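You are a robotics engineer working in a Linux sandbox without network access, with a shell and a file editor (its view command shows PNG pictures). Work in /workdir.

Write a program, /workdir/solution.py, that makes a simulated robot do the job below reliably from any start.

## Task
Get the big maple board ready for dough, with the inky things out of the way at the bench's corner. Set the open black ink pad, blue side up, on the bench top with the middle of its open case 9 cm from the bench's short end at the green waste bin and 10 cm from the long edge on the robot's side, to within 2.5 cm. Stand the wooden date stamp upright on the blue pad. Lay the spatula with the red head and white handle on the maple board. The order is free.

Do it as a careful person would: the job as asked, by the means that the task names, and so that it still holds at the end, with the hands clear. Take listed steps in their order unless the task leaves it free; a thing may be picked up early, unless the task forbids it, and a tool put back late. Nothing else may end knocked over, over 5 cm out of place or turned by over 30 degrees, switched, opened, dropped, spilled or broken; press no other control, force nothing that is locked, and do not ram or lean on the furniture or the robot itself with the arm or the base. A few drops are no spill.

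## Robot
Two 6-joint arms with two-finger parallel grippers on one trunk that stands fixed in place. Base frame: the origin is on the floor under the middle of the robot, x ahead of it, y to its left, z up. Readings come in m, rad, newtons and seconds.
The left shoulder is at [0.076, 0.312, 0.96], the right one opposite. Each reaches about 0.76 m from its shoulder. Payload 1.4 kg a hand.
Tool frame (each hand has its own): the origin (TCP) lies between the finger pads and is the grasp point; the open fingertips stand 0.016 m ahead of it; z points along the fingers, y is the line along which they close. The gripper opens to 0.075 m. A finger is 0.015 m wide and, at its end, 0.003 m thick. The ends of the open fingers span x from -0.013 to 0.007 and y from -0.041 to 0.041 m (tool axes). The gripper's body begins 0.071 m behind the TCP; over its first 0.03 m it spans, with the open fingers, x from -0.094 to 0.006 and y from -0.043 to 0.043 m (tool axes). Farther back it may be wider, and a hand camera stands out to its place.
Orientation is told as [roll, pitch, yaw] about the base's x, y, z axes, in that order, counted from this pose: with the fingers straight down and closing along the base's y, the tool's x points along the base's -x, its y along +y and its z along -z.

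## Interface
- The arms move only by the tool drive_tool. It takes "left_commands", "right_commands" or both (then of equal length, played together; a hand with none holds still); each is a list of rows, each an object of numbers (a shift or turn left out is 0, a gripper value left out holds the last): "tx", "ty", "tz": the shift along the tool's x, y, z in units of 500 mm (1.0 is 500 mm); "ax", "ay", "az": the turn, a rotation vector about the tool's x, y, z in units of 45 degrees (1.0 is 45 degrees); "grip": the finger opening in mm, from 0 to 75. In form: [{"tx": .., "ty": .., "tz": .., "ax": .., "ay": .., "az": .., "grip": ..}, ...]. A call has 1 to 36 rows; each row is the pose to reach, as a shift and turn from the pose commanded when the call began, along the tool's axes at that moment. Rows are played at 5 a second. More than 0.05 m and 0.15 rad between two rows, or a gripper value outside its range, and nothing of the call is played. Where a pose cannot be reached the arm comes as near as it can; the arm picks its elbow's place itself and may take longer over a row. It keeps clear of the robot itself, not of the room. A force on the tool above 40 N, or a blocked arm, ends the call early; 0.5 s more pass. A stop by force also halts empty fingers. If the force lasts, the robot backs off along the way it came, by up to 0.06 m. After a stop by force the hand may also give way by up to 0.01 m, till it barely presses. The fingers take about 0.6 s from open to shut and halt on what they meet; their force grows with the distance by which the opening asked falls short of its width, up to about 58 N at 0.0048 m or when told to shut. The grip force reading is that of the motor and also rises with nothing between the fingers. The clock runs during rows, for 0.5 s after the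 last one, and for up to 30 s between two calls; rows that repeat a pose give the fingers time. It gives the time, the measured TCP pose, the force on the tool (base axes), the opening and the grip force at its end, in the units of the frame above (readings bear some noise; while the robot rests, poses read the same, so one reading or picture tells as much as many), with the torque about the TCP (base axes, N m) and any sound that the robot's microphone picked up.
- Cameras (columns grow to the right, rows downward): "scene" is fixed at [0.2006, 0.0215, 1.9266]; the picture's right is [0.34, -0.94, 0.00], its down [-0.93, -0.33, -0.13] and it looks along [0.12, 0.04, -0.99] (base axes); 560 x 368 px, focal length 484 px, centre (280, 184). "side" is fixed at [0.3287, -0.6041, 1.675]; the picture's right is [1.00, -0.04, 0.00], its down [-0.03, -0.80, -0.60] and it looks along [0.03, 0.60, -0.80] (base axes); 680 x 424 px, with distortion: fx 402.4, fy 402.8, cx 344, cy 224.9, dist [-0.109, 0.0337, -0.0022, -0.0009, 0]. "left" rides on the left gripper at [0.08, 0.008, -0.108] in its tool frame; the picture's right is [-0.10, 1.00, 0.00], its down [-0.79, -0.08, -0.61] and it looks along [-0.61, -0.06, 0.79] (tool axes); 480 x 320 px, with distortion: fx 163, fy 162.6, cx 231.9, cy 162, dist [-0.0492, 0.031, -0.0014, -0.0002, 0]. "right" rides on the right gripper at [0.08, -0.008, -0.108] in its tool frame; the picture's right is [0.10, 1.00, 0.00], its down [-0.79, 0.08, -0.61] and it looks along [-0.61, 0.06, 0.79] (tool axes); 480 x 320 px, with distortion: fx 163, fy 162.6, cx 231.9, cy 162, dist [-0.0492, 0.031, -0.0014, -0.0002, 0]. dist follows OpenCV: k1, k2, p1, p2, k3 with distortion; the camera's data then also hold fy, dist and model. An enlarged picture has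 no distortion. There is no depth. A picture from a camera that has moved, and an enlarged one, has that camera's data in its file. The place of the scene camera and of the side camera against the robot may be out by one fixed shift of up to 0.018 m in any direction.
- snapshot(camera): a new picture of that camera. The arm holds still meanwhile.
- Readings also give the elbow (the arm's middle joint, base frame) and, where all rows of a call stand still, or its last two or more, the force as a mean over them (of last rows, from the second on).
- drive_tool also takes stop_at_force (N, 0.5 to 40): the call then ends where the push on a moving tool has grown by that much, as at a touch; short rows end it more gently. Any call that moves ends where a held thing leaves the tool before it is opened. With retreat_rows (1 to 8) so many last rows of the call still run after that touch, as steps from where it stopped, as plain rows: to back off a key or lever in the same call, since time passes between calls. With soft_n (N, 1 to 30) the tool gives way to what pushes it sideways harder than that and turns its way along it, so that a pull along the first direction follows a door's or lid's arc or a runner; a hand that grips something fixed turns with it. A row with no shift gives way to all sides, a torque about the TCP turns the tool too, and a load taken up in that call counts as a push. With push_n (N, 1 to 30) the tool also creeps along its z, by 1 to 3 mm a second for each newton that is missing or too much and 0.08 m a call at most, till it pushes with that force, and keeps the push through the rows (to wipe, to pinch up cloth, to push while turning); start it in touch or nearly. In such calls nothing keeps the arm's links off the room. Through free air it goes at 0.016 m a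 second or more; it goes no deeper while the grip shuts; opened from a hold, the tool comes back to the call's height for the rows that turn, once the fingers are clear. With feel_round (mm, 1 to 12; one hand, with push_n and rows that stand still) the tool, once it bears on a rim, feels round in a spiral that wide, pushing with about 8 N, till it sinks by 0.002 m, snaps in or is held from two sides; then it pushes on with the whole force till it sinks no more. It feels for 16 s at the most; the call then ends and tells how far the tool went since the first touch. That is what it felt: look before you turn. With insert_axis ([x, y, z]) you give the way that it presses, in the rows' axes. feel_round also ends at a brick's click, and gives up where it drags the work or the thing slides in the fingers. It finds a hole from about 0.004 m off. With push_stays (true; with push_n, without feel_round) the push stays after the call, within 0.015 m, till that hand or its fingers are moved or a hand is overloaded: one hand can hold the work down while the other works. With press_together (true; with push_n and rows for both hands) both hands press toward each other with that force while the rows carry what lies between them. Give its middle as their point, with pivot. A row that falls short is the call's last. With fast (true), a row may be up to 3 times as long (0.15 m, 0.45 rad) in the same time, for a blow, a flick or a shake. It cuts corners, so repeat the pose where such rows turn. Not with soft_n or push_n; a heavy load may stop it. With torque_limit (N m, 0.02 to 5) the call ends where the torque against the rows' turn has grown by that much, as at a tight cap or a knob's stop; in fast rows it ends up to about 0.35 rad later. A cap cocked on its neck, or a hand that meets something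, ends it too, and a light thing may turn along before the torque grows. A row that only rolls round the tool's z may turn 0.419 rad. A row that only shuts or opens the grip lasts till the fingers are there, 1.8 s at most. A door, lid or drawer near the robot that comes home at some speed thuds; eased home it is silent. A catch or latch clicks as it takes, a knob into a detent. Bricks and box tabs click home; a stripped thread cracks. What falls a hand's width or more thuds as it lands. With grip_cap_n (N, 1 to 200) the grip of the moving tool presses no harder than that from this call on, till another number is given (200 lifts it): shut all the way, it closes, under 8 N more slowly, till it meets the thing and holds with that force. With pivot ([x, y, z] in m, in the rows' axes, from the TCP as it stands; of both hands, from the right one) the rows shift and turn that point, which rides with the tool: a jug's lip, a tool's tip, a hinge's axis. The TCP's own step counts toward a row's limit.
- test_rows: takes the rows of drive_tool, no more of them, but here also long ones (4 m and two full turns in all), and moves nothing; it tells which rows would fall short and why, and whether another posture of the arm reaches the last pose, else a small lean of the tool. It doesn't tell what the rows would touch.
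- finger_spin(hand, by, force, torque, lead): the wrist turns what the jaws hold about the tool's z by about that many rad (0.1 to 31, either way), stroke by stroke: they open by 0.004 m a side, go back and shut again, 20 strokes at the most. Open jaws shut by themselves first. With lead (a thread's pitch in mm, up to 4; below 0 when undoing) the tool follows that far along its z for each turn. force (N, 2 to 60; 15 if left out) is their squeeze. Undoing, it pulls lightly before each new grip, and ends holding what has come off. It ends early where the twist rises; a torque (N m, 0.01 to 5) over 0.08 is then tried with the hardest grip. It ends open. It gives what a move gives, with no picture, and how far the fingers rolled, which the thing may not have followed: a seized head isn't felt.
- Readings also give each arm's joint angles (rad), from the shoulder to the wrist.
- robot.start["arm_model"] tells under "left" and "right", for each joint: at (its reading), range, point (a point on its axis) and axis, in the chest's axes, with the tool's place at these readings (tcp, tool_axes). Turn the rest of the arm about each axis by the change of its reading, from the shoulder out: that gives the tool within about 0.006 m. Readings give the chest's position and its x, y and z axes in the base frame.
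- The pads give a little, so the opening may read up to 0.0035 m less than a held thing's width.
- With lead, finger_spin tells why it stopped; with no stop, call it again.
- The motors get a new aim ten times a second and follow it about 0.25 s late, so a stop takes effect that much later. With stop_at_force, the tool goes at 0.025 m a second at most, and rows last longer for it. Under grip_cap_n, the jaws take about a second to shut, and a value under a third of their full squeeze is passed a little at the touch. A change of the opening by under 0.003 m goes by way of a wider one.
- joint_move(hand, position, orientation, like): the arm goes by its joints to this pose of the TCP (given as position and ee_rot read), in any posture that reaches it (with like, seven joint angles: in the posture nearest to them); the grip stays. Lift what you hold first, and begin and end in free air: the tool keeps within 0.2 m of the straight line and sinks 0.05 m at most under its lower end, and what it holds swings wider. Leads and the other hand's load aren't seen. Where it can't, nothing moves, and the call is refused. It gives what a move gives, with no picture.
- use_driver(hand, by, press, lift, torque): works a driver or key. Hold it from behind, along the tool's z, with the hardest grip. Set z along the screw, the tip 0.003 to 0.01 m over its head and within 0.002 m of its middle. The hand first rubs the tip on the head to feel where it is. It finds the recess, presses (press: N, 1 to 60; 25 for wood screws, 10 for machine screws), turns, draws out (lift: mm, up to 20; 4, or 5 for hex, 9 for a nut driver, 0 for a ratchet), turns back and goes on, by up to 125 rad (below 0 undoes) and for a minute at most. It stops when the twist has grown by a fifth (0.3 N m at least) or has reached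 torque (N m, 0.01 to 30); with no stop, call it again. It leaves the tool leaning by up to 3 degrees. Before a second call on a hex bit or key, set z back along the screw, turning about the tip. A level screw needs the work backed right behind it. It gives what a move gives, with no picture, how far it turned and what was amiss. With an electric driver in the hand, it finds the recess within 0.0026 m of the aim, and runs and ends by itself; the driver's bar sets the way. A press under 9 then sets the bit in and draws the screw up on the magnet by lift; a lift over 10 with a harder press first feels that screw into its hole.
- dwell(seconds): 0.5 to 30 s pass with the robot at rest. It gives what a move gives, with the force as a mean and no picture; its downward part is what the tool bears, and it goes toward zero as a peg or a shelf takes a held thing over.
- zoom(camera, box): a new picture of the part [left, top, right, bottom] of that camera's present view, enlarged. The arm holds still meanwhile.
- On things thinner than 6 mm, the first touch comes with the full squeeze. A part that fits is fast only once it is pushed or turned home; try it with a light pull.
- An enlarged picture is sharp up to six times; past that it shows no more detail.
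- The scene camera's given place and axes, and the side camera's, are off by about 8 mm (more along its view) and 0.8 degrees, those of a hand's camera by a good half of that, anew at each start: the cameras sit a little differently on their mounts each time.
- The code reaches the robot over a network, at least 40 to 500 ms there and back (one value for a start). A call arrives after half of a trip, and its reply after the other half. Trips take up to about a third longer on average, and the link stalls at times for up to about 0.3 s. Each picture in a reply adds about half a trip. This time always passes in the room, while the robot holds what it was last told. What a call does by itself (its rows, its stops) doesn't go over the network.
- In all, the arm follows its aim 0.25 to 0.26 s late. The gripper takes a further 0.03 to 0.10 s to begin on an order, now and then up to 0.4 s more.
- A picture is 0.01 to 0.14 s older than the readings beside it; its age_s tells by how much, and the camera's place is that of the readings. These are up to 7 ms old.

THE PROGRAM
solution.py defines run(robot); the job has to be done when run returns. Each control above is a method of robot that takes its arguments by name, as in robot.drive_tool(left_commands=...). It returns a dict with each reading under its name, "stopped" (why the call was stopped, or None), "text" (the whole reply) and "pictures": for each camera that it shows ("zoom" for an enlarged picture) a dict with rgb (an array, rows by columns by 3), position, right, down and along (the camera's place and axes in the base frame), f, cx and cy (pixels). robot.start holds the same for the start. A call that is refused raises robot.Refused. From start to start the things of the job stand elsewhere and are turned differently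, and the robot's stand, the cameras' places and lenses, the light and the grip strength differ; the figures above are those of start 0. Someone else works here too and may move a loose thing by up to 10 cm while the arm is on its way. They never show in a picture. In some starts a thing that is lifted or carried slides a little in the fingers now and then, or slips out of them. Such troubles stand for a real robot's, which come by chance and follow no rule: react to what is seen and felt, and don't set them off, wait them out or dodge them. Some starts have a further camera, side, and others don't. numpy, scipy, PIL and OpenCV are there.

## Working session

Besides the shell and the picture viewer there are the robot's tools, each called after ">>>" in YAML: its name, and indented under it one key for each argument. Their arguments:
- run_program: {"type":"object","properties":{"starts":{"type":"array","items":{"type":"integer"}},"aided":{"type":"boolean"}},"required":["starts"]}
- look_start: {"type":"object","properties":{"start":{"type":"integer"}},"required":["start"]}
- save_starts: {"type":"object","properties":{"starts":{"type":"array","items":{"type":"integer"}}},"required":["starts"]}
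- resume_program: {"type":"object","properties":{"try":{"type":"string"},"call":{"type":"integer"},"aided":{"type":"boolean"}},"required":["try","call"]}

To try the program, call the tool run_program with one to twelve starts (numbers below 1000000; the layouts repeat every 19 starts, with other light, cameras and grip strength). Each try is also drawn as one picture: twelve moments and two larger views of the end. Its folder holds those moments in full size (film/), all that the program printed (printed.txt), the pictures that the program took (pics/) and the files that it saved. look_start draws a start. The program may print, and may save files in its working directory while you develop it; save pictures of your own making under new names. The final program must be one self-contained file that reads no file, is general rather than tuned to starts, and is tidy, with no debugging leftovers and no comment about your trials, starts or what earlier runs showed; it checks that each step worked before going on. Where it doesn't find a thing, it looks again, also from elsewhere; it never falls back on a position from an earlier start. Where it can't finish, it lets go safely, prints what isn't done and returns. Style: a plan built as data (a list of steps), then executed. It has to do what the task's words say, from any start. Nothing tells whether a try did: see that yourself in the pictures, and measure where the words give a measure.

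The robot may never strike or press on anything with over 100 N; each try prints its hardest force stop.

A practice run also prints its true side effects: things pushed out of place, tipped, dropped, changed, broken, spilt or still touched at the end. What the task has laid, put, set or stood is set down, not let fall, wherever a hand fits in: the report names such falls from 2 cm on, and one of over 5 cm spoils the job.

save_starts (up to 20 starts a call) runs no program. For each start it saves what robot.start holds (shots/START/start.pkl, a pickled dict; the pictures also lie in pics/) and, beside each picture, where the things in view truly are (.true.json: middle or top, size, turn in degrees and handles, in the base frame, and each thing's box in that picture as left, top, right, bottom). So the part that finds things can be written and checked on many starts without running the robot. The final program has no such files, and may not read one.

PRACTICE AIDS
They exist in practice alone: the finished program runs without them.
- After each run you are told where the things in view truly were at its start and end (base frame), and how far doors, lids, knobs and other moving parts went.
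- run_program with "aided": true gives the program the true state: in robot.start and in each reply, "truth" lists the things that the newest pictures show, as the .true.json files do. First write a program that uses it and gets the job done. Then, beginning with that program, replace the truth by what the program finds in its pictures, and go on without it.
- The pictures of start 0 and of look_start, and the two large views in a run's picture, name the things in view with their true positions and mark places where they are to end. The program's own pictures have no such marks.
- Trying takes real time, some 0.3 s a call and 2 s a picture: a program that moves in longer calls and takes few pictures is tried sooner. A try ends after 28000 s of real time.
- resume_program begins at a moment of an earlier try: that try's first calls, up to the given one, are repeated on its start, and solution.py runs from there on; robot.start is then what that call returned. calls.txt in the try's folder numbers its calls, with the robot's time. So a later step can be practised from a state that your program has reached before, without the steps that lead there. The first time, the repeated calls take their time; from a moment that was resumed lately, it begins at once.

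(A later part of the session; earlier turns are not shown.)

View /workdir/w/m0.png

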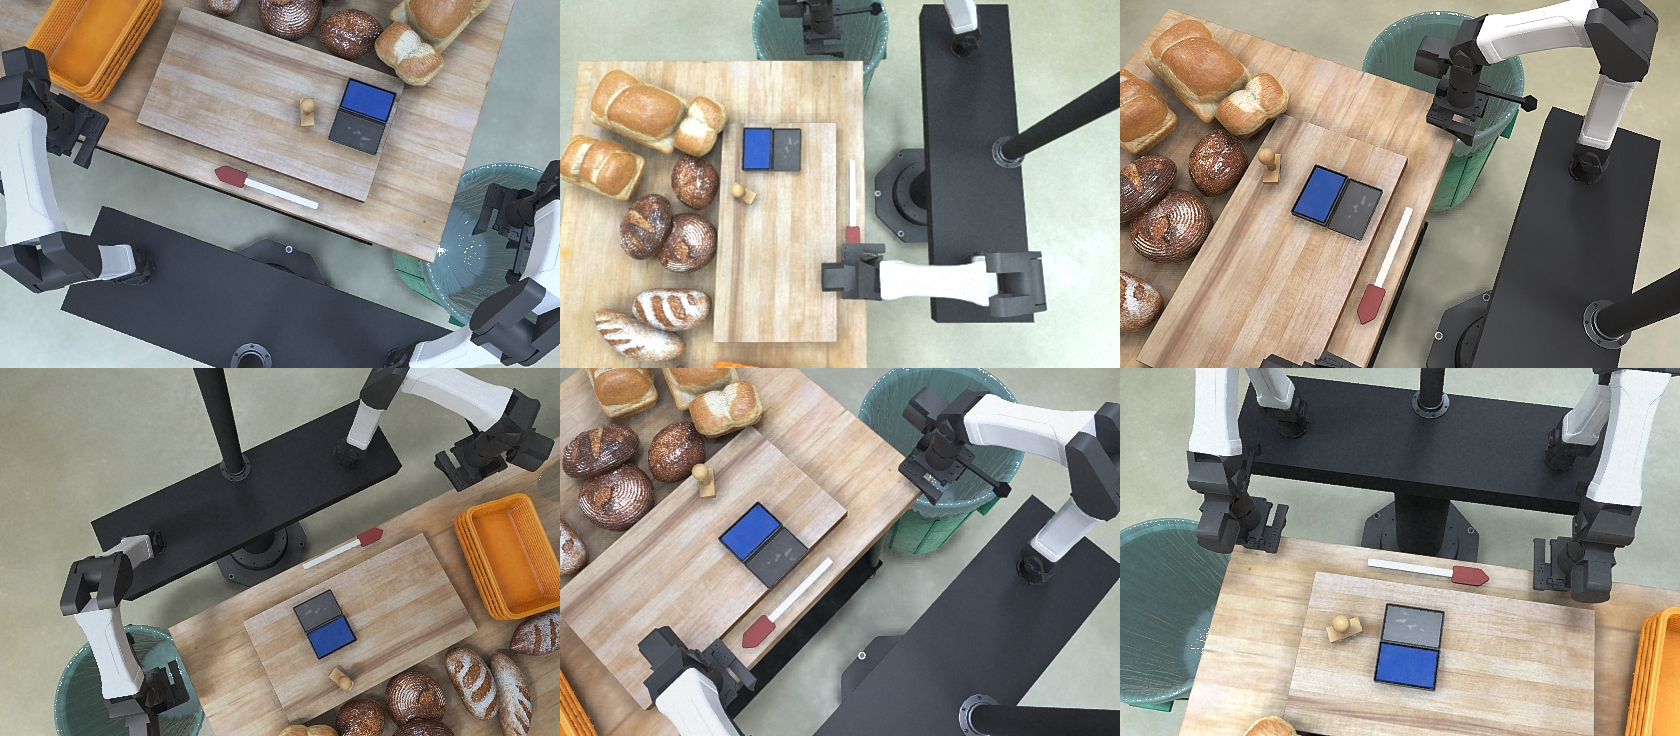

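View /workdir/w/m1.png

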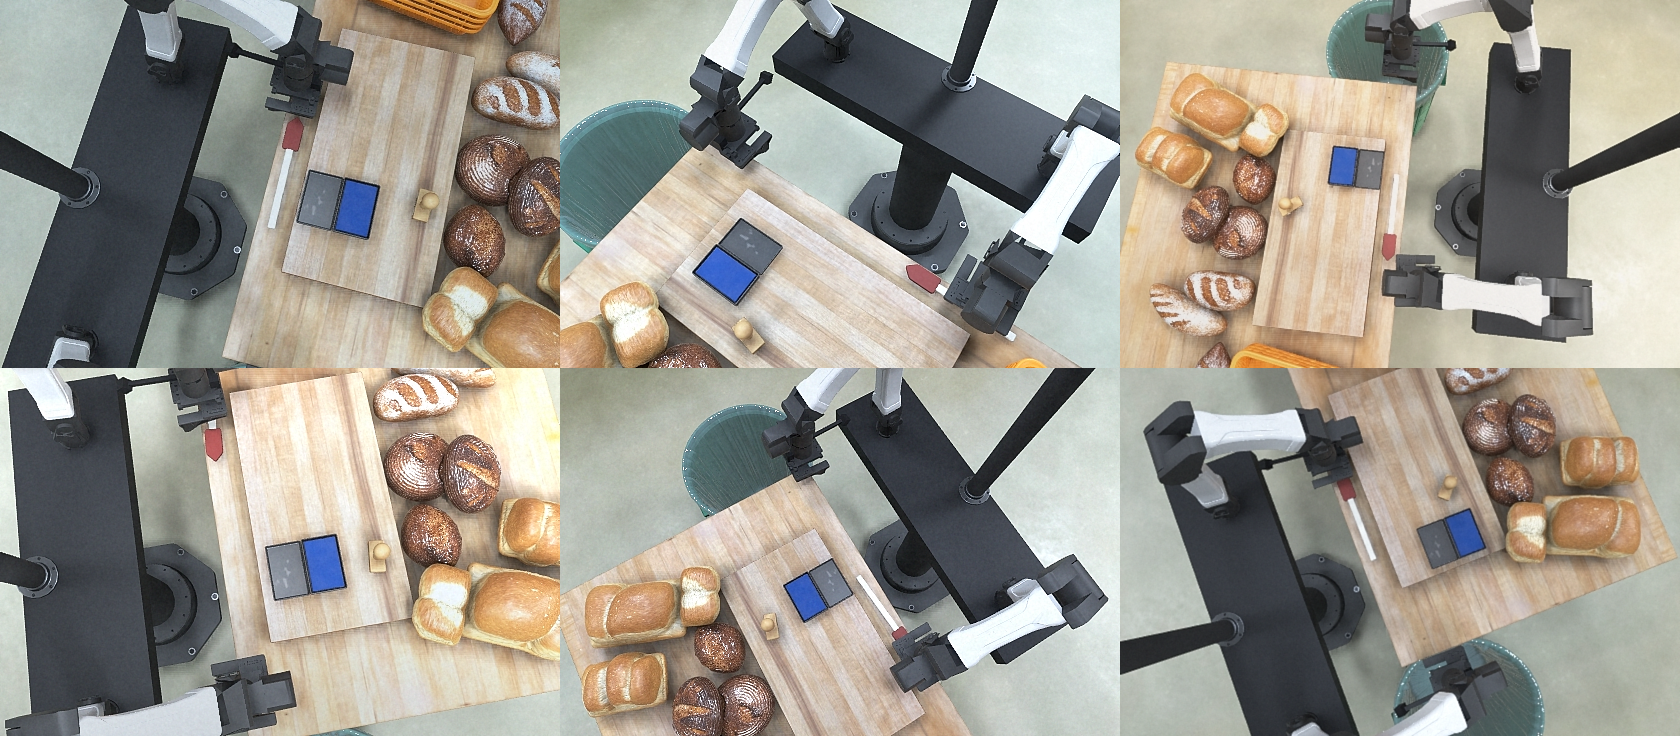

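View /workdir/w/m2.png

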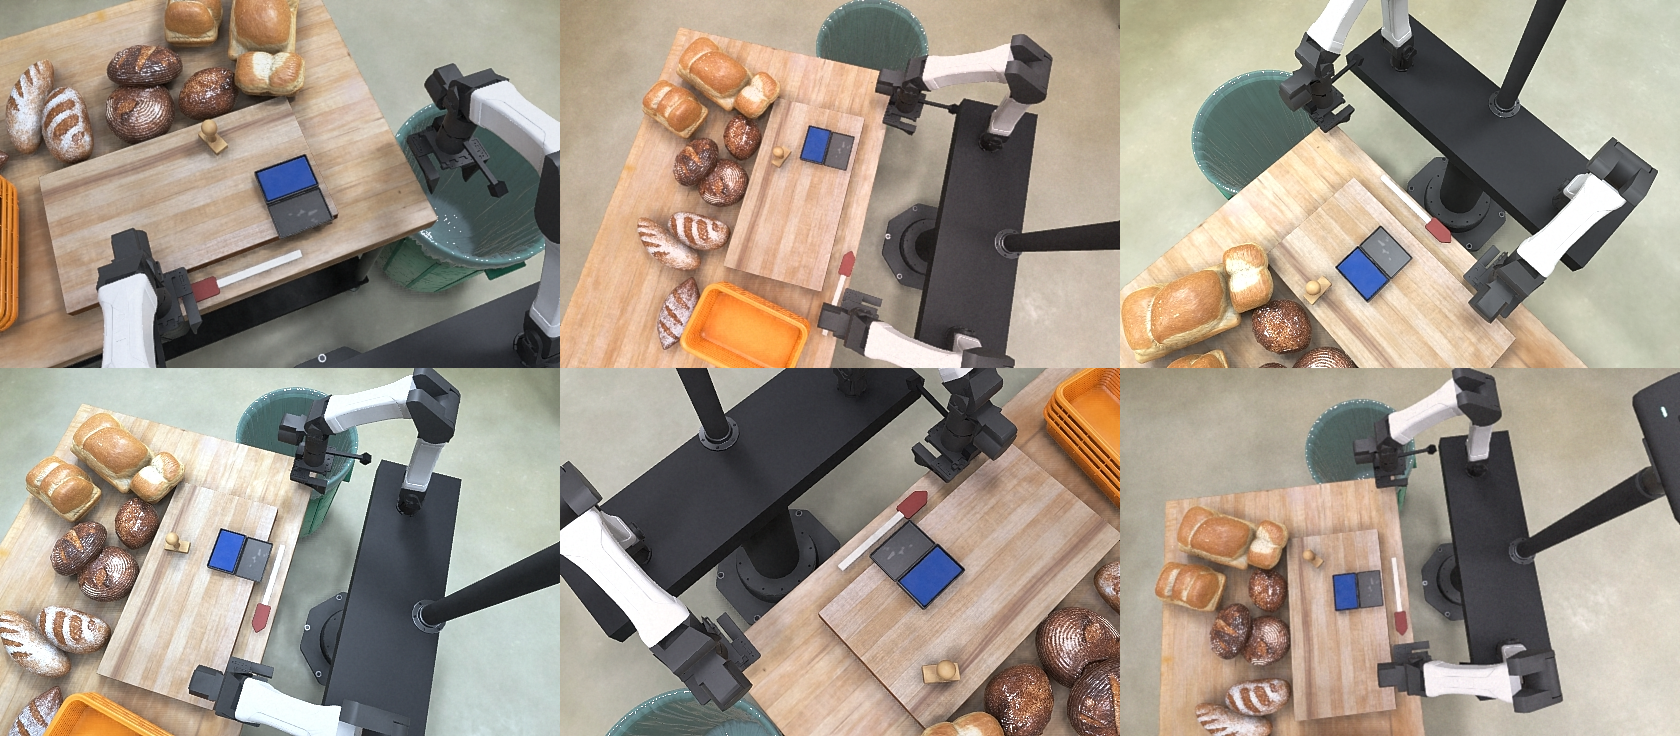

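```bash
cd /workdir; python3 -c "
import json,pickle,numpy as np
for s in range(20):
    d=pickle.load(open(f'shots/{s}/start.pkl','rb'))
    print('==',s,list(d['pictures']),d['left_position'],d['right_position'],d['chest position'], d['pictures']['scene']['position'], d['pictures']['scene']['f'],d['pictures']['scene']['rgb'].shape)
    seen=set()
    for c in d['pictures']:
      for t in json.load(open(f'shots/{s}/pics/000_{c}.true.json'))['things']:
        k=(t['name'],'top' in t)
        if k in seen: continue
        seen.add(k)
        if t['name'] in('ink pad','maple bench','date stamp','red spatula','maple board'):
          print('  ',t['name'],t.get('centre',t.get('top')),t['size'],t['yaw'],t.get('tilt'))
    print('  ',sorted(set(k[0] for k in seen)))
"
```

```text
== 0 ['scene', 'right', 'left', 'side'] [0.2364, 0.4626, 1.0344] [0.3801, -0.4095, 0.8847] [-0.0001, 0.0002, 0.96] [0.2006 0.0215 1.9266] 484.4 (368, 560, 3)
   ink pad [0.534, -0.049, 0.918] [0.11, 0.144, 0.016] 90.0 0
   maple bench [0.669, 1.07, 0.44] [2.74, 0.762, 0.88] 90.0 0
   date stamp [0.502, 0.067, 0.949] [0.062, 0.032, 0.078] 21.0 0
   ink pad [0.57, -0.049, 0.924] [0.096, 0.058] 90.0 None
   red spatula [0.32, 0.097, 0.884] [0.241, 0.036, 0.008] -90.0 0
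   maple board [0.484, 0.179, 0.91] [0.44, 0.23] 90.0 None
   maple board [0.504, 0.149, 0.895] [0.53, 0.288, 0.03] 90.0 0
   ['date stamp', 'ink pad', 'maple bench', 'maple board', 'measuring jug', 'proofing basket', 'red spatula', 'small white loaf']
== 1 ['scene', 'right', 'left', 'side'] [0.3063, 0.3005, 0.8867] [0.3986, -0.3008, 0.886] [-0.0, -0.0, 0.96] [0.4068 0.2448 1.873 ] 388.3 (368, 560, 3)
   ink pad [0.57, 0.006, 0.918] [0.11, 0.144, 0.016] 90.0 0
   maple bench [0.719, 1.12, 0.44] [2.74, 0.762, 0.88] 90.0 0
   date stamp [0.637, 0.117, 0.949] [0.062, 0.032, 0.078] -30.0 0
   ink pad [0.606, 0.006, 0.924] [0.096, 0.058] 90.0 None
   red spatula [0.37, 0.147, 0.884] [0.241, 0.036, 0.008] -90.0 0
   maple board [0.534, 0.229, 0.91] [0.44, 0.23] 90.0 None
   maple board [0.554, 0.199, 0.895] [0.53, 0.288, 0.03] 90.0 0
   ['date stamp', 'ink pad', 'maple bench', 'maple board', 'proofing basket', 'red spatula', 'small white loaf']
== 2 ['scene', 'right', 'left', 'side'] [0.3087, 0.3027, 0.8845] [0.3065, -0.3003, 0.8845] [-0.0, -0.0002, 0.9601] [0.2604 0.2774 1.8052] 500.2 (368, 560, 3)
   ink pad [0.499, -0.021, 0.918] [0.11, 0.144, 0.016] 90.0 0
   maple bench [0.719, 1.02, 0.44] [2.74, 0.762, 0.88] 90.0 0
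   date stamp [0.646, -0.037, 0.949] [0.062, 0.032, 0.078] -69.0 0
   ink pad [0.535, -0.021, 0.924] [0.096, 0.058] 90.0 None
   red spatula [0.37, 0.047, 0.884] [0.241, 0.036, 0.008] -90.0 0
   maple board [0.534, 0.129, 0.91] [0.44, 0.23] 90.0 None
   maple board [0.554, 0.099, 0.895] [0.53, 0.288, 0.03] 90.0 0
   ['date stamp', 'ink pad', 'maple bench', 'maple board', 'proofing basket', 'red spatula']
== 3 ['scene', 'right', 'left', 'side'] [0.2362, 0.4624, 1.0343] [0.3778, -0.4091, 0.8856] [-0.0, -0.0, 0.9601] [ 0.4043 -0.0802  1.9414] 394.4 (368, 560, 3)
   ink pad [0.457, 0.019, 0.918] [0.11, 0.144, 0.016] 90.0 0
   maple bench [0.669, 1.02, 0.44] [2.74, 0.762, 0.88] 90.0 0
   date stamp [0.596, -0.006, 0.949] [0.062, 0.032, 0.078] 24.0 0
   ink pad [0.493, 0.019, 0.924] [0.096, 0.058] 90.0 None
   red spatula [0.305, 0.161, 0.884] [0.241, 0.036, 0.008] -91.0 0
   maple board [0.484, 0.129, 0.91] [0.44, 0.23] 90.0 None
   ['date stamp', 'ink pad', 'maple bench', 'maple board', 'measuring jug', 'proofing basket', 'red spatula', 'small white loaf']
== 4 ['scene', 'right', 'left', 'side'] [0.3067, 0.2979, 0.8849] [0.3027, -0.3008, 0.8848] [0.0, -0.0001, 0.9599] [0.1855 0.1752 1.8412] 487.5 (368, 560, 3)
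   ink pad [0.478, 0.052, 0.918] [0.11, 0.144, 0.016] 90.0 0
   maple bench [0.719, 1.07, 0.44] [2.74, 0.762, 0.88] 90.0 0
   date stamp [0.654, 0.041, 0.949] [0.062, 0.032, 0.078] 142.0 0
   ink pad [0.514, 0.052, 0.924] [0.096, 0.058] 90.0 None
   red spatula [0.37, 0.097, 0.884] [0.241, 0.036, 0.008] -90.0 0
   maple board [0.534, 0.179, 0.91] [0.44, 0.23] 90.0 None
   maple board [0.554, 0.149, 0.895] [0.53, 0.288, 0.03] 90.0 0
   ['date stamp', 'ink pad', 'maple bench', 'maple board', 'proofing basket', 'red spatula']
== 5 ['scene', 'right', 'left', 'side'] [0.3047, 0.2998, 0.8838] [0.3057, -0.3, 0.8841] [0.0, 0.0002, 0.96] [0.6896 0.045  1.8143] 490.1 (368, 560, 3)
   ink pad [0.527, 0.034, 0.918] [0.11, 0.144, 0.016] 90.0 0
   maple bench [0.719, 1.02, 0.44] [2.74, 0.762, 0.88] 90.0 0
   date stamp [0.517, -0.087, 0.949] [0.062, 0.032, 0.078] 118.0 0
   ink pad [0.563, 0.034, 0.924] [0.096, 0.058] 90.0 None
   red spatula [0.37, 0.047, 0.884] [0.241, 0.036, 0.008] -90.0 0
   maple board [0.534, 0.129, 0.91] [0.44, 0.23] 90.0 None
   maple board [0.554, 0.099, 0.895] [0.53, 0.288, 0.03] 90.0 0
   ['date stamp', 'ink pad', 'maple bench', 'maple board', 'proofing basket', 'red spatula']
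== 6 ['scene', 'right', 'left', 'side'] [0.3067, 0.2999, 0.886] [0.3973, -0.3029, 0.8853] [0.0001, 0.0001, 0.9599] [ 0.4434 -0.0917  1.8754] 495.9 (368, 560, 3)
   ink pad [0.487, 0.088, 0.918] [0.11, 0.144, 0.016] 90.0 0
   maple bench [0.719, 1.12, 0.44] [2.74, 0.762, 0.88] 90.0 0
   date stamp [0.648, 0.125, 0.949] [0.062, 0.032, 0.078] -93.0 0
   ink pad [0.523, 0.088, 0.924] [0.096, 0.058] 90.0 None
   red spatula [0.367, 0.133, 0.884] [0.241, 0.036, 0.008] -89.0 0
   maple board [0.534, 0.229, 0.91] [0.44, 0.23] 90.0 None
   maple board [0.554, 0.199, 0.895] [0.53, 0.288, 0.03] 90.0 0
   ['date stamp', 'ink pad', 'maple bench', 'maple board', 'proofing basket', 'red spatula', 'small white loaf']
== 7 ['scene', 'right', 'left', 'side'] [0.3974, 0.2995, 0.8854] [0.3982, -0.2996, 0.8843] [-0.0, -0.0001, 0.96] [0.7802 0.2197 1.843 ] 490.0 (368, 560, 3)
   ink pad [0.645, -0.126, 0.918] [0.11, 0.144, 0.016] 90.0 0
   maple bench [0.819, 0.97, 0.44] [2.74, 0.762, 0.88] 90.0 0
   date stamp [0.745, -0.018, 0.949] [0.062, 0.032, 0.078] -102.0 0
   ink pad [0.681, -0.126, 0.924] [0.096, 0.058] 90.0 None
   red spatula [0.461, 0.267, 0.884] [0.241, 0.036, 0.008] 89.0 0
   maple board [0.634, 0.079, 0.91] [0.44, 0.23] 90.0 None
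   maple board [0.654, 0.049, 0.895] [0.53, 0.288, 0.03] 90.0 0
   ['date stamp', 'ink pad', 'maple bench', 'maple board', 'proofing basket', 'red spatula']
== 8 ['scene', 'right', 'left', 'side'] [0.3097, 0.3025, 0.8913] [0.3979, -0.3027, 0.886] [-0.0, 0.0001, 0.96] [0.4045 0.2287 1.8811] 360.4 (368, 560, 3)
   ink pad [0.531, 0.027, 0.918] [0.11, 0.144, 0.016] 90.0 0
   maple bench [0.769, 1.12, 0.44] [2.74, 0.762, 0.88] 90.0 0
   date stamp [0.693, 0.151, 0.949] [0.062, 0.032, 0.078] -142.0 0
   ink pad [0.567, 0.027, 0.924] [0.096, 0.058] 90.0 None
   red spatula [0.42, 0.147, 0.884] [0.241, 0.036, 0.008] -90.0 0
   maple board [0.584, 0.229, 0.91] [0.44, 0.23] 90.0 None
   maple board [0.604, 0.199, 0.895] [0.53, 0.288, 0.03] 90.0 0
   ['date stamp', 'ink pad', 'maple bench', 'maple board', 'proofing basket', 'red spatula']
== 9 ['scene', 'right', 'left', 'side'] [0.3058, 0.3005, 0.8849] [0.3057, -0.2999, 0.8843] [-0.0, -0.0001, 0.9599] [ 0.4328 -0.241   1.863 ] 486.8 (368, 560, 3)
   ink pad [0.502, -0.084, 0.918] [0.11, 0.144, 0.016] 90.0 0
   maple bench [0.719, 0.97, 0.44] [2.74, 0.762, 0.88] 90.0 0
   date stamp [0.643, -0.087, 0.949] [0.062, 0.032, 0.078] 82.0 0
   ink pad [0.538, -0.084, 0.924] [0.096, 0.058] 90.0 None
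   red spatula [0.366, 0.297, 0.884] [0.241, 0.036, 0.008] 86.0 0
   maple board [0.534, 0.079, 0.91] [0.44, 0.23] 90.0 None
   maple board [0.554, 0.049, 0.895] [0.53, 0.288, 0.03] 90.0 0
   ['date stamp', 'ink pad', 'maple bench', 'maple board', 'proofing basket', 'red spatula']
== 10 ['scene', 'right', 'left', 'side'] [0.3067, 0.2998, 0.8851] [0.3035, -0.3001, 0.8848] [0.0, 0.0, 0.9601] [0.5243 0.1964 1.8656] 376.8 (368, 560, 3)
   ink pad [0.484, 0.035, 0.918] [0.11, 0.144, 0.016] 90.0 0
   maple bench [0.719, 1.07, 0.44] [2.74, 0.762, 0.88] 90.0 0
   date stamp [0.628, 0.056, 0.949] [0.062, 0.032, 0.078] -109.0 0
   ink pad [0.52, 0.035, 0.924] [0.096, 0.058] 90.0 None
   red spatula [0.366, 0.17, 0.884] [0.241, 0.036, 0.008] -85.0 0
   maple board [0.534, 0.179, 0.91] [0.44, 0.23] 90.0 None
   maple board [0.554, 0.149, 0.895] [0.53, 0.288, 0.03] 90.0 0
   ['date stamp', 'ink pad', 'maple bench', 'maple board', 'proofing basket', 'red spatula']
== 11 ['scene', 'right', 'left', 'side'] [0.3067, 0.2996, 0.8871] [0.3985, -0.3013, 0.8861] [-0.0003, 0.0, 0.96] [ 0.3979 -0.0533  1.8796] 392.8 (368, 560, 3)
   ink pad [0.568, 0.005, 0.918] [0.11, 0.144, 0.016] 90.0 0
   maple bench [0.719, 1.12, 0.44] [2.74, 0.762, 0.88] 90.0 0
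   date stamp [0.607, 0.127, 0.949] [0.062, 0.032, 0.078] -133.0 0
   ink pad [0.604, 0.005, 0.924] [0.096, 0.058] 90.0 None
   red spatula [0.37, 0.147, 0.884] [0.241, 0.036, 0.008] -90.0 0
   maple board [0.534, 0.229, 0.91] [0.44, 0.23] 90.0 None
   maple board [0.554, 0.199, 0.895] [0.53, 0.288, 0.03] 90.0 0
   ['date stamp', 'ink pad', 'maple bench', 'maple board', 'proofing basket', 'red spatula', 'small white loaf']
== 12 ['scene', 'right', 'left', 'side'] [0.3083, 0.3008, 0.8851] [0.3986, -0.3032, 0.8855] [-0.0001, -0.0002, 0.9601] [0.135  0.1495 1.8328] 505.5 (368, 560, 3)
   ink pad [0.473, 0.004, 0.918] [0.11, 0.144, 0.016] 90.0 0
   maple bench [0.719, 1.12, 0.44] [2.74, 0.762, 0.88] 90.0 0
   date stamp [0.643, 0.112, 0.949] [0.062, 0.032, 0.078] 21.0 0
   ink pad [0.509, 0.004, 0.924] [0.096, 0.058] 90.0 None
   red spatula [0.37, 0.147, 0.884] [0.241, 0.036, 0.008] -90.0 0
   maple board [0.534, 0.229, 0.91] [0.44, 0.23] 90.0 None
   maple board [0.554, 0.199, 0.895] [0.53, 0.288, 0.03] 90.0 0
   ['date stamp', 'ink pad', 'maple bench', 'maple board', 'proofing basket', 'red spatula', 'small white loaf']
== 13 ['scene', 'right', 'left', 'side'] [0.3066, 0.3011, 0.8858] [0.3072, -0.3, 0.8844] [0.0001, -0.0, 0.96] [0.4374 0.157  1.8856] 334.2 (368, 560, 3)
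   ink pad [0.547, -0.141, 0.918] [0.11, 0.144, 0.016] 90.0 0
   maple bench [0.769, 0.92, 0.44] [2.74, 0.762, 0.88] 90.0 0
   date stamp [0.673, -0.08, 0.949] [0.062, 0.032, 0.078] 70.0 0
   ink pad [0.583, -0.141, 0.924] [0.096, 0.058] 90.0 None
   red spatula [0.415, 0.255, 0.884] [0.241, 0.036, 0.008] 85.0 0
   maple board [0.584, 0.029, 0.91] [0.44, 0.23] 90.0 None
   maple board [0.604, -0.001, 0.895] [0.53, 0.288, 0.03] 90.0 0
   ['date stamp', 'ink pad', 'maple bench', 'maple board', 'measuring jug', 'proofing basket', 'red spatula']
== 14 ['scene', 'right', 'left', 'side'] [0.3081, 0.3022, 0.8861] [0.3038, -0.2999, 0.8845] [-0.0001, -0.0001, 0.96] [0.5931 0.2217 1.8569] 414.0 (368, 560, 3)
   ink pad [0.521, 0.077, 0.918] [0.11, 0.144, 0.016] 90.0 0
   maple bench [0.719, 1.07, 0.44] [2.74, 0.762, 0.88] 90.0 0
   date stamp [0.654, 0.033, 0.949] [0.062, 0.032, 0.078] -177.0 0
   ink pad [0.557, 0.077, 0.924] [0.096, 0.058] 90.0 None
   red spatula [0.354, 0.045, 0.884] [0.241, 0.036, 0.008] -90.0 0
   maple board [0.534, 0.179, 0.91] [0.44, 0.23] 90.0 None
   maple board [0.554, 0.149, 0.895] [0.53, 0.288, 0.03] 90.0 0
   ['date stamp', 'ink pad', 'maple bench', 'maple board', 'proofing basket', 'red spatula']
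== 15 ['scene', 'right', 'left', 'side'] [0.3068, 0.3004, 0.8852] [0.3068, -0.3001, 0.8845] [-0.0, 0.0002, 0.96] [0.2952 0.2662 1.8148] 366.7 (368, 560, 3)
   ink pad [0.464, -0.004, 0.918] [0.11, 0.144, 0.016] 90.0 0
   maple bench [0.719, 1.02, 0.44] [2.74, 0.762, 0.88] 90.0 0
   date stamp [0.627, 0.019, 0.949] [0.062, 0.032, 0.078] 7.0 0
   ink pad [0.5, -0.004, 0.924] [0.096, 0.058] 90.0 None
   red spatula [0.37, 0.047, 0.884] [0.241, 0.036, 0.008] -90.0 0
   maple board [0.534, 0.129, 0.91] [0.44, 0.23] 90.0 None
   maple board [0.554, 0.099, 0.895] [0.53, 0.288, 0.03] 90.0 0
   ['date stamp', 'ink pad', 'maple bench', 'maple board', 'proofing basket', 'red spatula']
== 16 ['scene', 'right', 'left', 'side'] [0.3064, 0.2979, 0.8851] [0.3088, -0.3005, 0.8846] [0.0001, 0.0001, 0.9598] [ 0.5895 -0.2253  1.8214] 505.5 (368, 560, 3)
   ink pad [0.467, 0.082, 0.918] [0.11, 0.144, 0.016] 90.0 0
   maple bench [0.719, 1.07, 0.44] [2.74, 0.762, 0.88] 90.0 0
   date stamp [0.636, -0.032, 0.949] [0.062, 0.032, 0.078] -128.0 0
   ink pad [0.503, 0.082, 0.924] [0.096, 0.058] 90.0 None
   red spatula [0.37, 0.097, 0.884] [0.241, 0.036, 0.008] -90.0 0
   maple board [0.534, 0.179, 0.91] [0.44, 0.23] 90.0 None
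   maple board [0.554, 0.149, 0.895] [0.53, 0.288, 0.03] 90.0 0
   ['date stamp', 'ink pad', 'maple bench', 'maple board', 'proofing basket', 'red spatula']
== 17 ['scene', 'right', 'left', 'side'] [0.306, 0.3003, 0.8851] [0.3066, -0.2996, 0.8844] [-0.0002, 0.0, 0.9599] [0.3669 0.1421 1.8762] 317.0 (368, 560, 3)
   ink pad [0.487, 0.07, 0.918] [0.11, 0.144, 0.016] 90.0 0
   maple bench [0.719, 1.07, 0.44] [2.74, 0.762, 0.88] 90.0 0
   date stamp [0.614, -0.042, 0.949] [0.062, 0.032, 0.078] -46.0 0
   ink pad [0.523, 0.07, 0.924] [0.096, 0.058] 90.0 None
   red spatula [0.37, 0.097, 0.884] [0.241, 0.036, 0.008] -90.0 0
   maple board [0.534, 0.179, 0.91] [0.44, 0.23] 90.0 None
   maple board [0.554, 0.149, 0.895] [0.53, 0.288, 0.03] 90.0 0
   ['date stamp', 'ink pad', 'maple bench', 'maple board', 'proofing basket', 'red spatula']
== 18 ['scene', 'right', 'left', 'side'] [0.3061, 0.3027, 0.8847] [0.3066, -0.3025, 0.8843] [0.0, 0.0001, 0.96] [0.4776 0.1464 1.8647] 402.4 (368, 560, 3)
   ink pad [0.52, 0.016, 0.918] [0.11, 0.144, 0.016] 90.0 0
   maple bench [0.719, 1.07, 0.44] [2.74, 0.762, 0.88] 90.0 0
   date stamp [0.628, -0.016, 0.949] [0.062, 0.032, 0.078] -91.0 0
   ink pad [0.556, 0.016, 0.924] [0.096, 0.058] 90.0 None
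   red spatula [0.37, 0.097, 0.884] [0.241, 0.036, 0.008] -90.0 0
   maple board [0.534, 0.179, 0.91] [0.44, 0.23] 90.0 None
   maple board [0.554, 0.149, 0.895] [0.53, 0.288, 0.03] 90.0 0
   ['date stamp', 'ink pad', 'maple bench', 'maple board', 'proofing basket', 'red spatula']
== 19 ['scene', 'right', 'left', 'side'] [0.2365, 0.4624, 1.0345] [0.38, -0.4098, 0.884] [-0.0001, -0.0001, 0.96] [ 0.2277 -0.1554  1.9118] 384.3 (368, 560, 3)
   ink pad [0.534, -0.049, 0.918] [0.11, 0.144, 0.016] 90.0 0
   maple bench [0.669, 1.07, 0.44] [2.74, 0.762, 0.88] 90.0 0
   date stamp [0.502, 0.067, 0.949] [0.062, 0.032, 0.078] 21.0 0
   ink pad [0.57, -0.049, 0.924] [0.096, 0.058] 90.0 None
   red spatula [0.32, 0.097, 0.884] [0.241, 0.036, 0.008] -90.0 0
   maple board [0.484, 0.179, 0.91] [0.44, 0.23] 90.0 None
   maple board [0.504, 0.149, 0.895] [0.53, 0.288, 0.03] 90.0 0
   ['date stamp', 'ink pad', 'maple bench', 'maple board', 'measuring jug', 'proofing basket', 'red spatula', 'small white loaf']
```

```bash
cd /workdir; cat > solution.py <<'EOF'
import numpy as np
from PIL import Image
def run(robot):
    print(robot.start.keys())
    for name,cam,box in [('a','scene',[320,70,410,160]),('b','side',[375,195,465,255]),('c','side',[365,155,435,205]),('d','side',[280,150,390,235]),('e','scene',[210,150,325,225]),('f','side',[290,300,480,424]),('g','side',[180,0,340,100]),('h','scene',[0,40,160,200])]:
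        r=robot.zoom(camera=cam,box=box)
        p=r['pictures']['zoom']
        print(r.keys(),r['text'],{k:(v if k!='rgb' else v.shape) for k,v in p.items()})
EOF
```

```text
(no output)
```

>>> run_program:
  starts: [0]
  aided: true

```text
start 0: the program ran to its end; ended at 2 s after 8 calls; force stops 0; side effects: none; picture: runs/002_start0/film.png
truly, at the start (base frame, m): ink pad middle [0.534, -0.049, 0.918], turned 90.0 degrees; maple bench middle [0.669, 1.07, 0.44], turned 90.0 degrees; date stamp middle [0.502, 0.067, 0.949], turned 21.0 degrees; ink pad top [0.57, -0.049, 0.924], turned 90.0 degrees; red spatula middle [0.32, 0.097, 0.884], turned -90.0 degrees; maple board top [0.484, 0.179, 0.91], turned 90.0 degrees; proofing basket middle [0.513, 0.551, 0.971], turned 80.0 degrees; proofing basket middle [0.513, 0.55, 0.952], turned 80.0 degrees; proofing basket middle [0.513, 0.55, 0.932], turned 80.0 degrees; proofing basket middle [0.513, 0.55, 0.913], turned 80.0 degrees; measuring jug middle [0.4, 0.84, 0.952], turned 110.0 degrees; maple board middle [0.504, 0.149, 0.895], turned 90.0 degrees; small white loaf middle [0.692, -0.098, 0.924]
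truly, at the end (base frame, m): ink pad middle [0.534, -0.049, 0.918], turned 90.0 degrees; maple bench middle [0.669, 1.07, 0.44], turned 90.0 degrees; date stamp middle [0.502, 0.067, 0.949], turned 21.0 degrees; ink pad top [0.57, -0.049, 0.924], turned 90.0 degrees; red spatula middle [0.32, 0.097, 0.884], turned -90.0 degrees; maple board top [0.484, 0.179, 0.91], turned 90.0 degrees; proofing basket middle [0.513, 0.551, 0.971], turned 80.0 degrees; proofing basket middle [0.513, 0.55, 0.952], turned 80.0 degrees; proofing basket middle [0.513, 0.55, 0.932], turned 80.0 degrees; proofing basket middle [0.513, 0.55, 0.913], turned 80.0 degrees; measuring jug middle [0.4, 0.84, 0.952], turned 110.0 degrees; maple board middle [0.504, 0.149, 0.895], turned 90.0 degrees; small white loaf middle [0.692, -0.098, 0.924]
cx': -196.5, 'cy': 210.3, 'age_s': 0.076, 'rgb': (423, 680, 3)}
dict_keys(['stopped', 'text', '8.38 times; it has an f, cx and cy of its own', 'truth', 'pictures']) 8.38 times; it has an f, cx and cy of its own {'position': array([ 0.3287, -0.6041,  1.675 ]), 'right': array([ 0.9991, -0.043 ,  0.    ]), 'down': array([-0.0344, -0.7978, -0.602 ]), 'along': array([ 0.0259,  0.6014, -0.7985]), 'f': 3373.9, 'cx': -133.1, 'cy': 589.7, 'age_s': 0.068, 'rgb': (423, 680, 3)}
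dict_keys(['stopped', 'text', '4.96 times; it has an f, cx and cy of its own', 'truth', 'pictures']) 4.96 times; it has an f, cx and cy of its own {'position': array([ 0.3287, -0.6041,  1.675 ]), 'right': array([ 0.9991, -0.043 ,  0.    ]), 'down': array([-0.0344, -0.7978, -0.602 ]), 'along': array([ 0.0259,  0.6014, -0.7985]), 'f': 1997.3, 'cx': 384.8, 'cy': 372.9, 'age_s': 0.09, 'rgb': (423, 680, 3)}
dict_keys(['stopped', 'text', '4.87 times; it has an f, cx and cy of its own', 'truth', 'pictures']) 4.87 times; it has an f, cx and cy of its own {'position': array([0.2006, 0.0215, 1.9266]), 'right': array([ 0.3375, -0.9413,  0.    ]), 'down': array([-0.9332, -0.3346, -0.1313]), 'along': array([ 0.1236,  0.0443, -0.9913]), 'f': 2358.7, 'cx': 340.9, 'cy': 167.0, 'age_s': 0.043, 'rgb': (368, 560, 3)}
dict_keys(['stopped', 'text', '3.21 times; it has an f, cx and cy of its own', 'truth', 'pictures']) 3.21 times; it has an f, cx and cy of its own {'position': array([ 0.3287, -0.6041,  1.675 ]), 'right': array([ 0.9991, -0.043 ,  0.    ]), 'down': array([-0.0344, -0.7978, -0.602 ]), 'along': array([ 0.0259,  0.6014, -0.7985]), 'f': 1289.7, 'cx': 201.6, 'cy': -242.1, 'age_s': 0.058, 'rgb': (423, 680, 3)}
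dict_keys(['stopped', 'text', '3.89 times; it has an f, cx and cy of its own', 'truth', 'pictures']) 3.89 times; it has an f, cx and cy of its own {'position': array([ 0.3287, -0.6041,  1.675 ]), 'right': array([ 0.9991, -0.043 ,  0.    ]), 'down': array([-0.0344, -0.7978, -0.602 ]), 'along': array([ 0.0259,  0.6014, -0.7985]), 'f': 1566.6, 'cx': 681.3, 'cy': 913.2, 'age_s': 0.07, 'rgb': (423, 680, 3)}
dict_keys(['stopped', 'text', '2.30 times; it has an f, cx and cy of its own', 'truth', 'pictures']) 2.30 times; it has an f, cx and cy of its own {'position': array([0.2006, 0.0215, 1.9266]), 'right': array([ 0.3375, -0.9413,  0.    ]), 'down': array([-0.9332, -0.3346, -0.1313]), 'along': array([ 0.1236,  0.0443, -0.9913]), 'f': 1114.0, 'cx': 644.0, 'cy': 331.2, 'age_s': 0.079, 'rgb': (368, 560, 3)}
```

```bash
cd /workdir; ls runs/002_start0 runs/002_start0/pics; cat > w/mont.py <<'EOF'
import sys
from PIL import Image, ImageDraw
out=sys.argv[1]; cols=int(sys.argv[2]); fs=sys.argv[3:]
sc=1.0
if fs[0].startswith('x'): sc=float(fs[0][1:]); fs=fs[1:]
ims=[Image.open(f).convert('RGB') for f in fs]
ims=[i.resize((int(i.width*sc),int(i.height*sc)),Image.LANCZOS) for i in ims]
w=max(i.width for i in ims);h=max(i.height for i in ims)
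W=Image.new('RGB',(w*cols,h*((len(ims)+cols-1)//cols)))
for k,i in enumerate(ims):
    ImageDraw.Draw(i).text((3,3),fs[k].replace('runs/','').replace('pics/',''),fill=(255,255,0))
    W.paste(i,((k%cols)*w,(k//cols)*h))
W.save(out)
EOF
python3 w/mont.py w/a.png 2 $(ls runs/002_start0/pics/*zoom*.png | head -4);python3 w/mont.py w/b.png 2 $(ls runs/002_start0/pics/*zoom*.png | tail -4)
```

```text
runs/002_start0:
calls.txt
film
film.png
pics
printed.txt
solution.py

runs/002_start0/pics:
000_left.json
000_left.png
000_right.json
000_right.png
000_scene.json
000_scene.png
000_side.json
000_side.png
001_zoom.json
001_zoom.png
002_zoom.json
002_zoom.png
003_zoom.json
003_zoom.png
004_zoom.json
004_zoom.png
005_zoom.json
005_zoom.png
006_zoom.json
006_zoom.png
007_zoom.json
007_zoom.png
008_zoom.json
008_zoom.png
```

View /workdir/w/a.png

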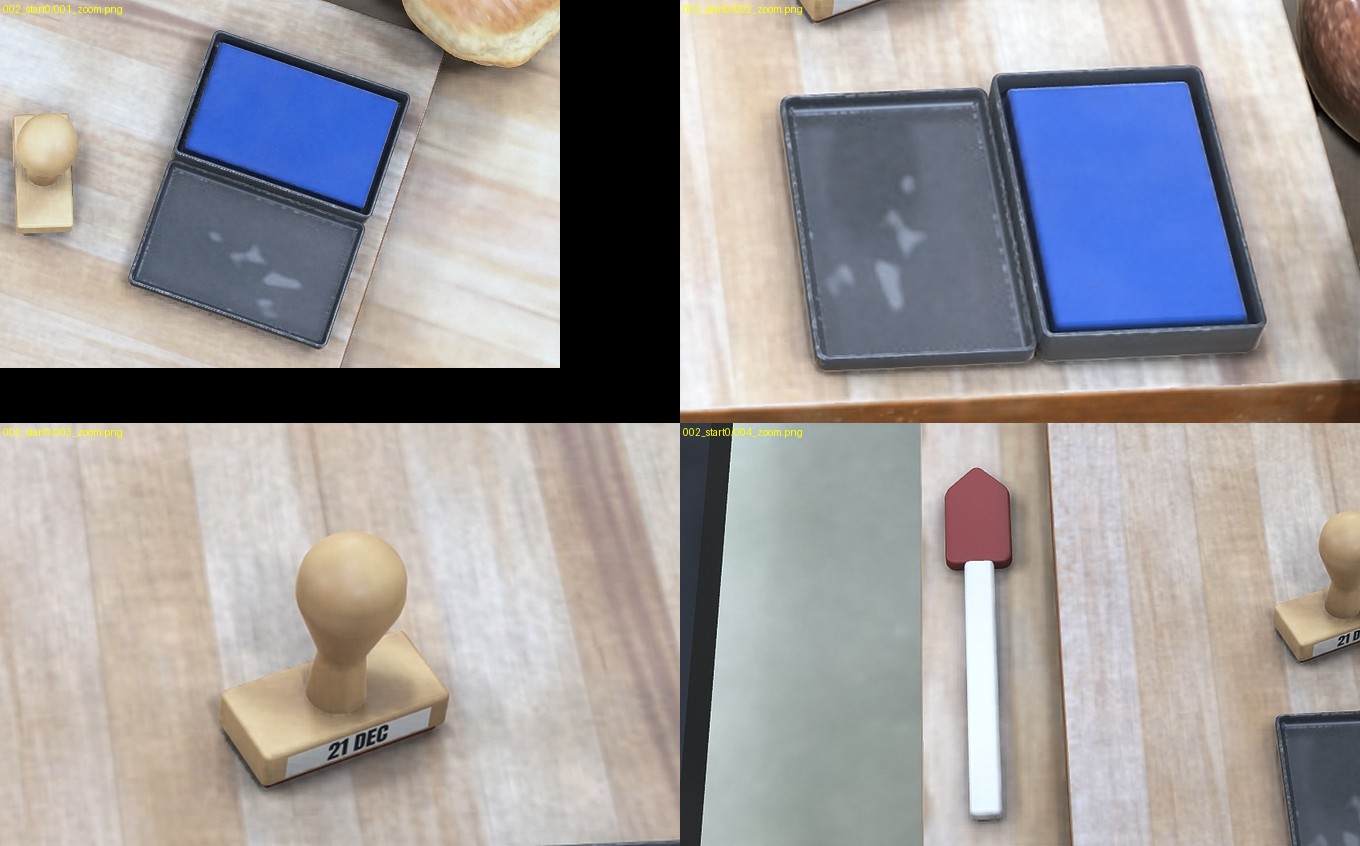

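View /workdir/w/b.png

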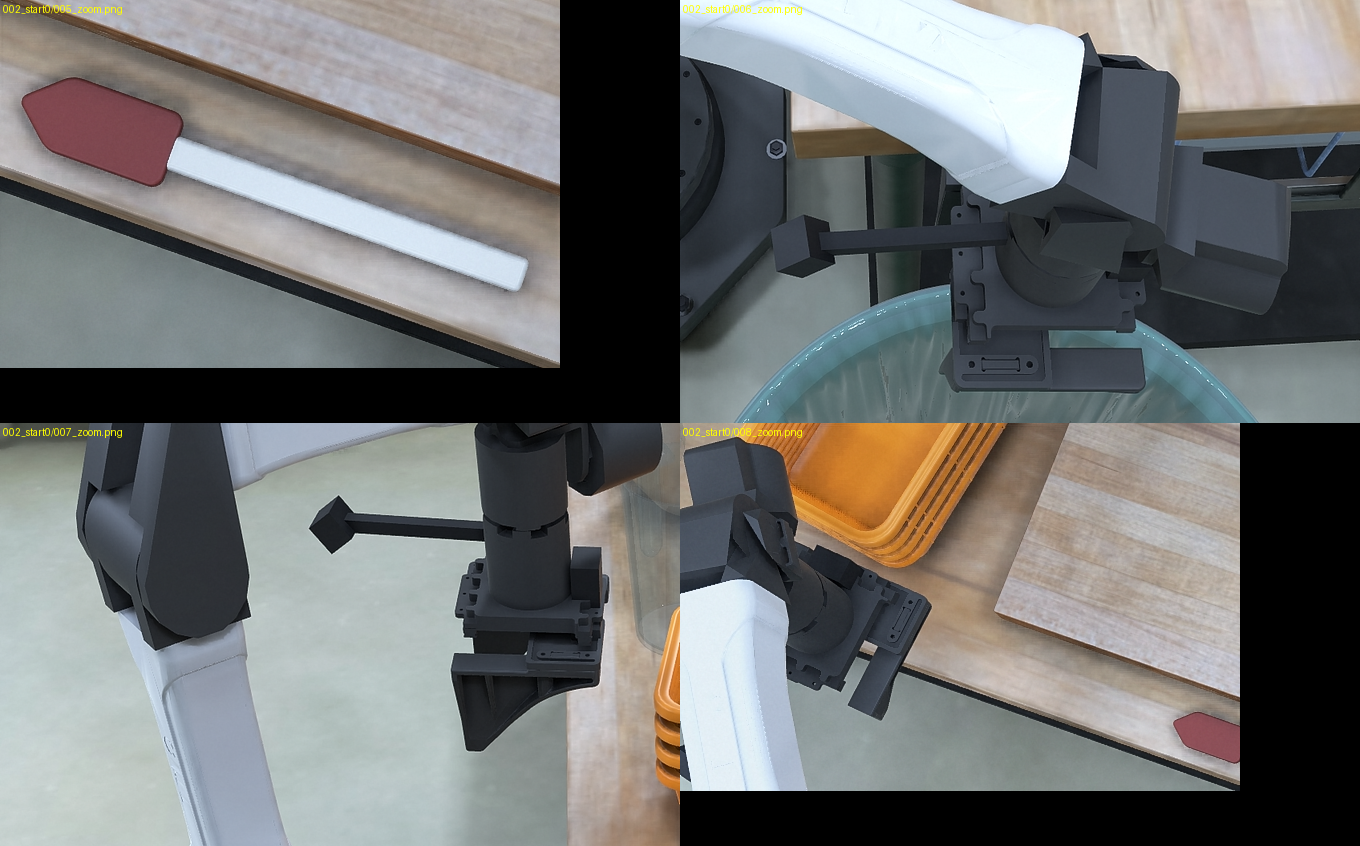

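```bash
cd /workdir; cat > w/kin.py <<'EOF'
import numpy as np, pickle
from scipy.spatial.transform import Rotation as Rot
np.set_printoptions(precision=4,suppress=True,linewidth=160)
def fk(m,q,full=False):
    R=np.eye(3);t=np.zeros(3);pts=[];axs=[]
    for a,p,q0,qi in zip(m['axis'],m['point'],m['at'],q):
        a=np.array(a);p=np.array(p)
        pts.append(R@p+t);axs.append(R@a)
        Ri=Rot.from_rotvec(a*(qi-q0)).as_matrix()
        t=t+R@(p-Ri@p);R=R@Ri
    P=R@np.array(m['tcp'])+t+[0,0,.96];Q=R@np.array(m['tool_axes']).T
    return (P,Q,np.array(pts),np.array(axs)) if full else (P,Q)
if __name__=='__main__':
  for s in (0,1,7):
    d=pickle.load(open(f'shots/{s}/start.pkl','rb'))
    for h in ('left','right'):
        m=d['arm_model'][h]
        P,Q,pts,axs=fk(m,[0,0,0,np.pi/2,0,np.pi/2,0],True)
        print(s,h,P);
        if s==0: print(Q);print(np.c_[pts,axs])
        else: print(axs.round(1).tolist())
EOF
python3 w/kin.py
```

```text
0 left [0.5653 0.2999 1.2399]
[[-0.      0.0001  1.    ]
 [ 0.      1.     -0.0001]
 [-1.      0.      0.    ]]
[[ 0.06    0.3    -0.0409  0.      0.     -1.    ]
 [ 0.08    0.3     0.      0.      1.      0.    ]
 [ 0.08    0.3     0.      0.      0.      0.    ]
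 [ 0.08    0.3     0.264   0.      1.      0.    ]
 [ 0.325   0.3     0.324   0.      1.     -0.    ]
 [ 0.399   0.3     0.3634 -0.      0.      1.    ]
 [ 0.4343  0.3     0.324  -1.      0.0001 -0.    ]]
0 right [ 0.5653 -0.3     1.24  ]
[[ 0.0001 -0.      1.    ]
 [-0.      1.      0.0001]
 [-1.     -0.      0.0001]]
[[ 0.06   -0.3    -0.0409  0.      0.      1.    ]
 [ 0.08   -0.2999 -0.      0.      1.      0.    ]
 [ 0.08   -0.2999  0.      0.      0.      0.    ]
 [ 0.08   -0.3     0.264   0.      1.      0.    ]
 [ 0.325  -0.3     0.324   0.      1.      0.    ]
 [ 0.3991 -0.3     0.3635  0.0001 -0.0001 -1.    ]
 [ 0.4344 -0.3     0.324   1.      0.0001  0.0001]]
1 left [0.5653 0.2999 1.24  ]
[[0.0, 0.0, -1.0], [0.0, 1.0, 0.0], [0.0, 0.0, 0.0], [0.0, 1.0, -0.0], [0.0, 1.0, -0.0], [0.0, -0.0, 1.0], [-1.0, -0.0, 0.0]]
1 right [ 0.5653 -0.3     1.24  ]
[[0.0, 0.0, 1.0], [0.0, 1.0, 0.0], [0.0, 0.0, 0.0], [0.0, 1.0, -0.0], [0.0, 1.0, -0.0], [-0.0, 0.0, -1.0], [1.0, 0.0, 0.0]]
7 left [0.5653 0.3    1.24  ]
[[0.0, 0.0, -1.0], [0.0, 1.0, 0.0], [0.0, 0.0, 0.0], [0.0, 1.0, 0.0], [0.0, 1.0, 0.0], [0.0, -0.0, 1.0], [-1.0, 0.0, 0.0]]
7 right [ 0.5652 -0.3     1.2401]
[[0.0, 0.0, 1.0], [0.0, 1.0, 0.0], [0.0, 0.0, 0.0], [0.0, 1.0, -0.0], [0.0, 1.0, -0.0], [0.0, -0.0, -1.0], [1.0, -0.0, 0.0]]
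```

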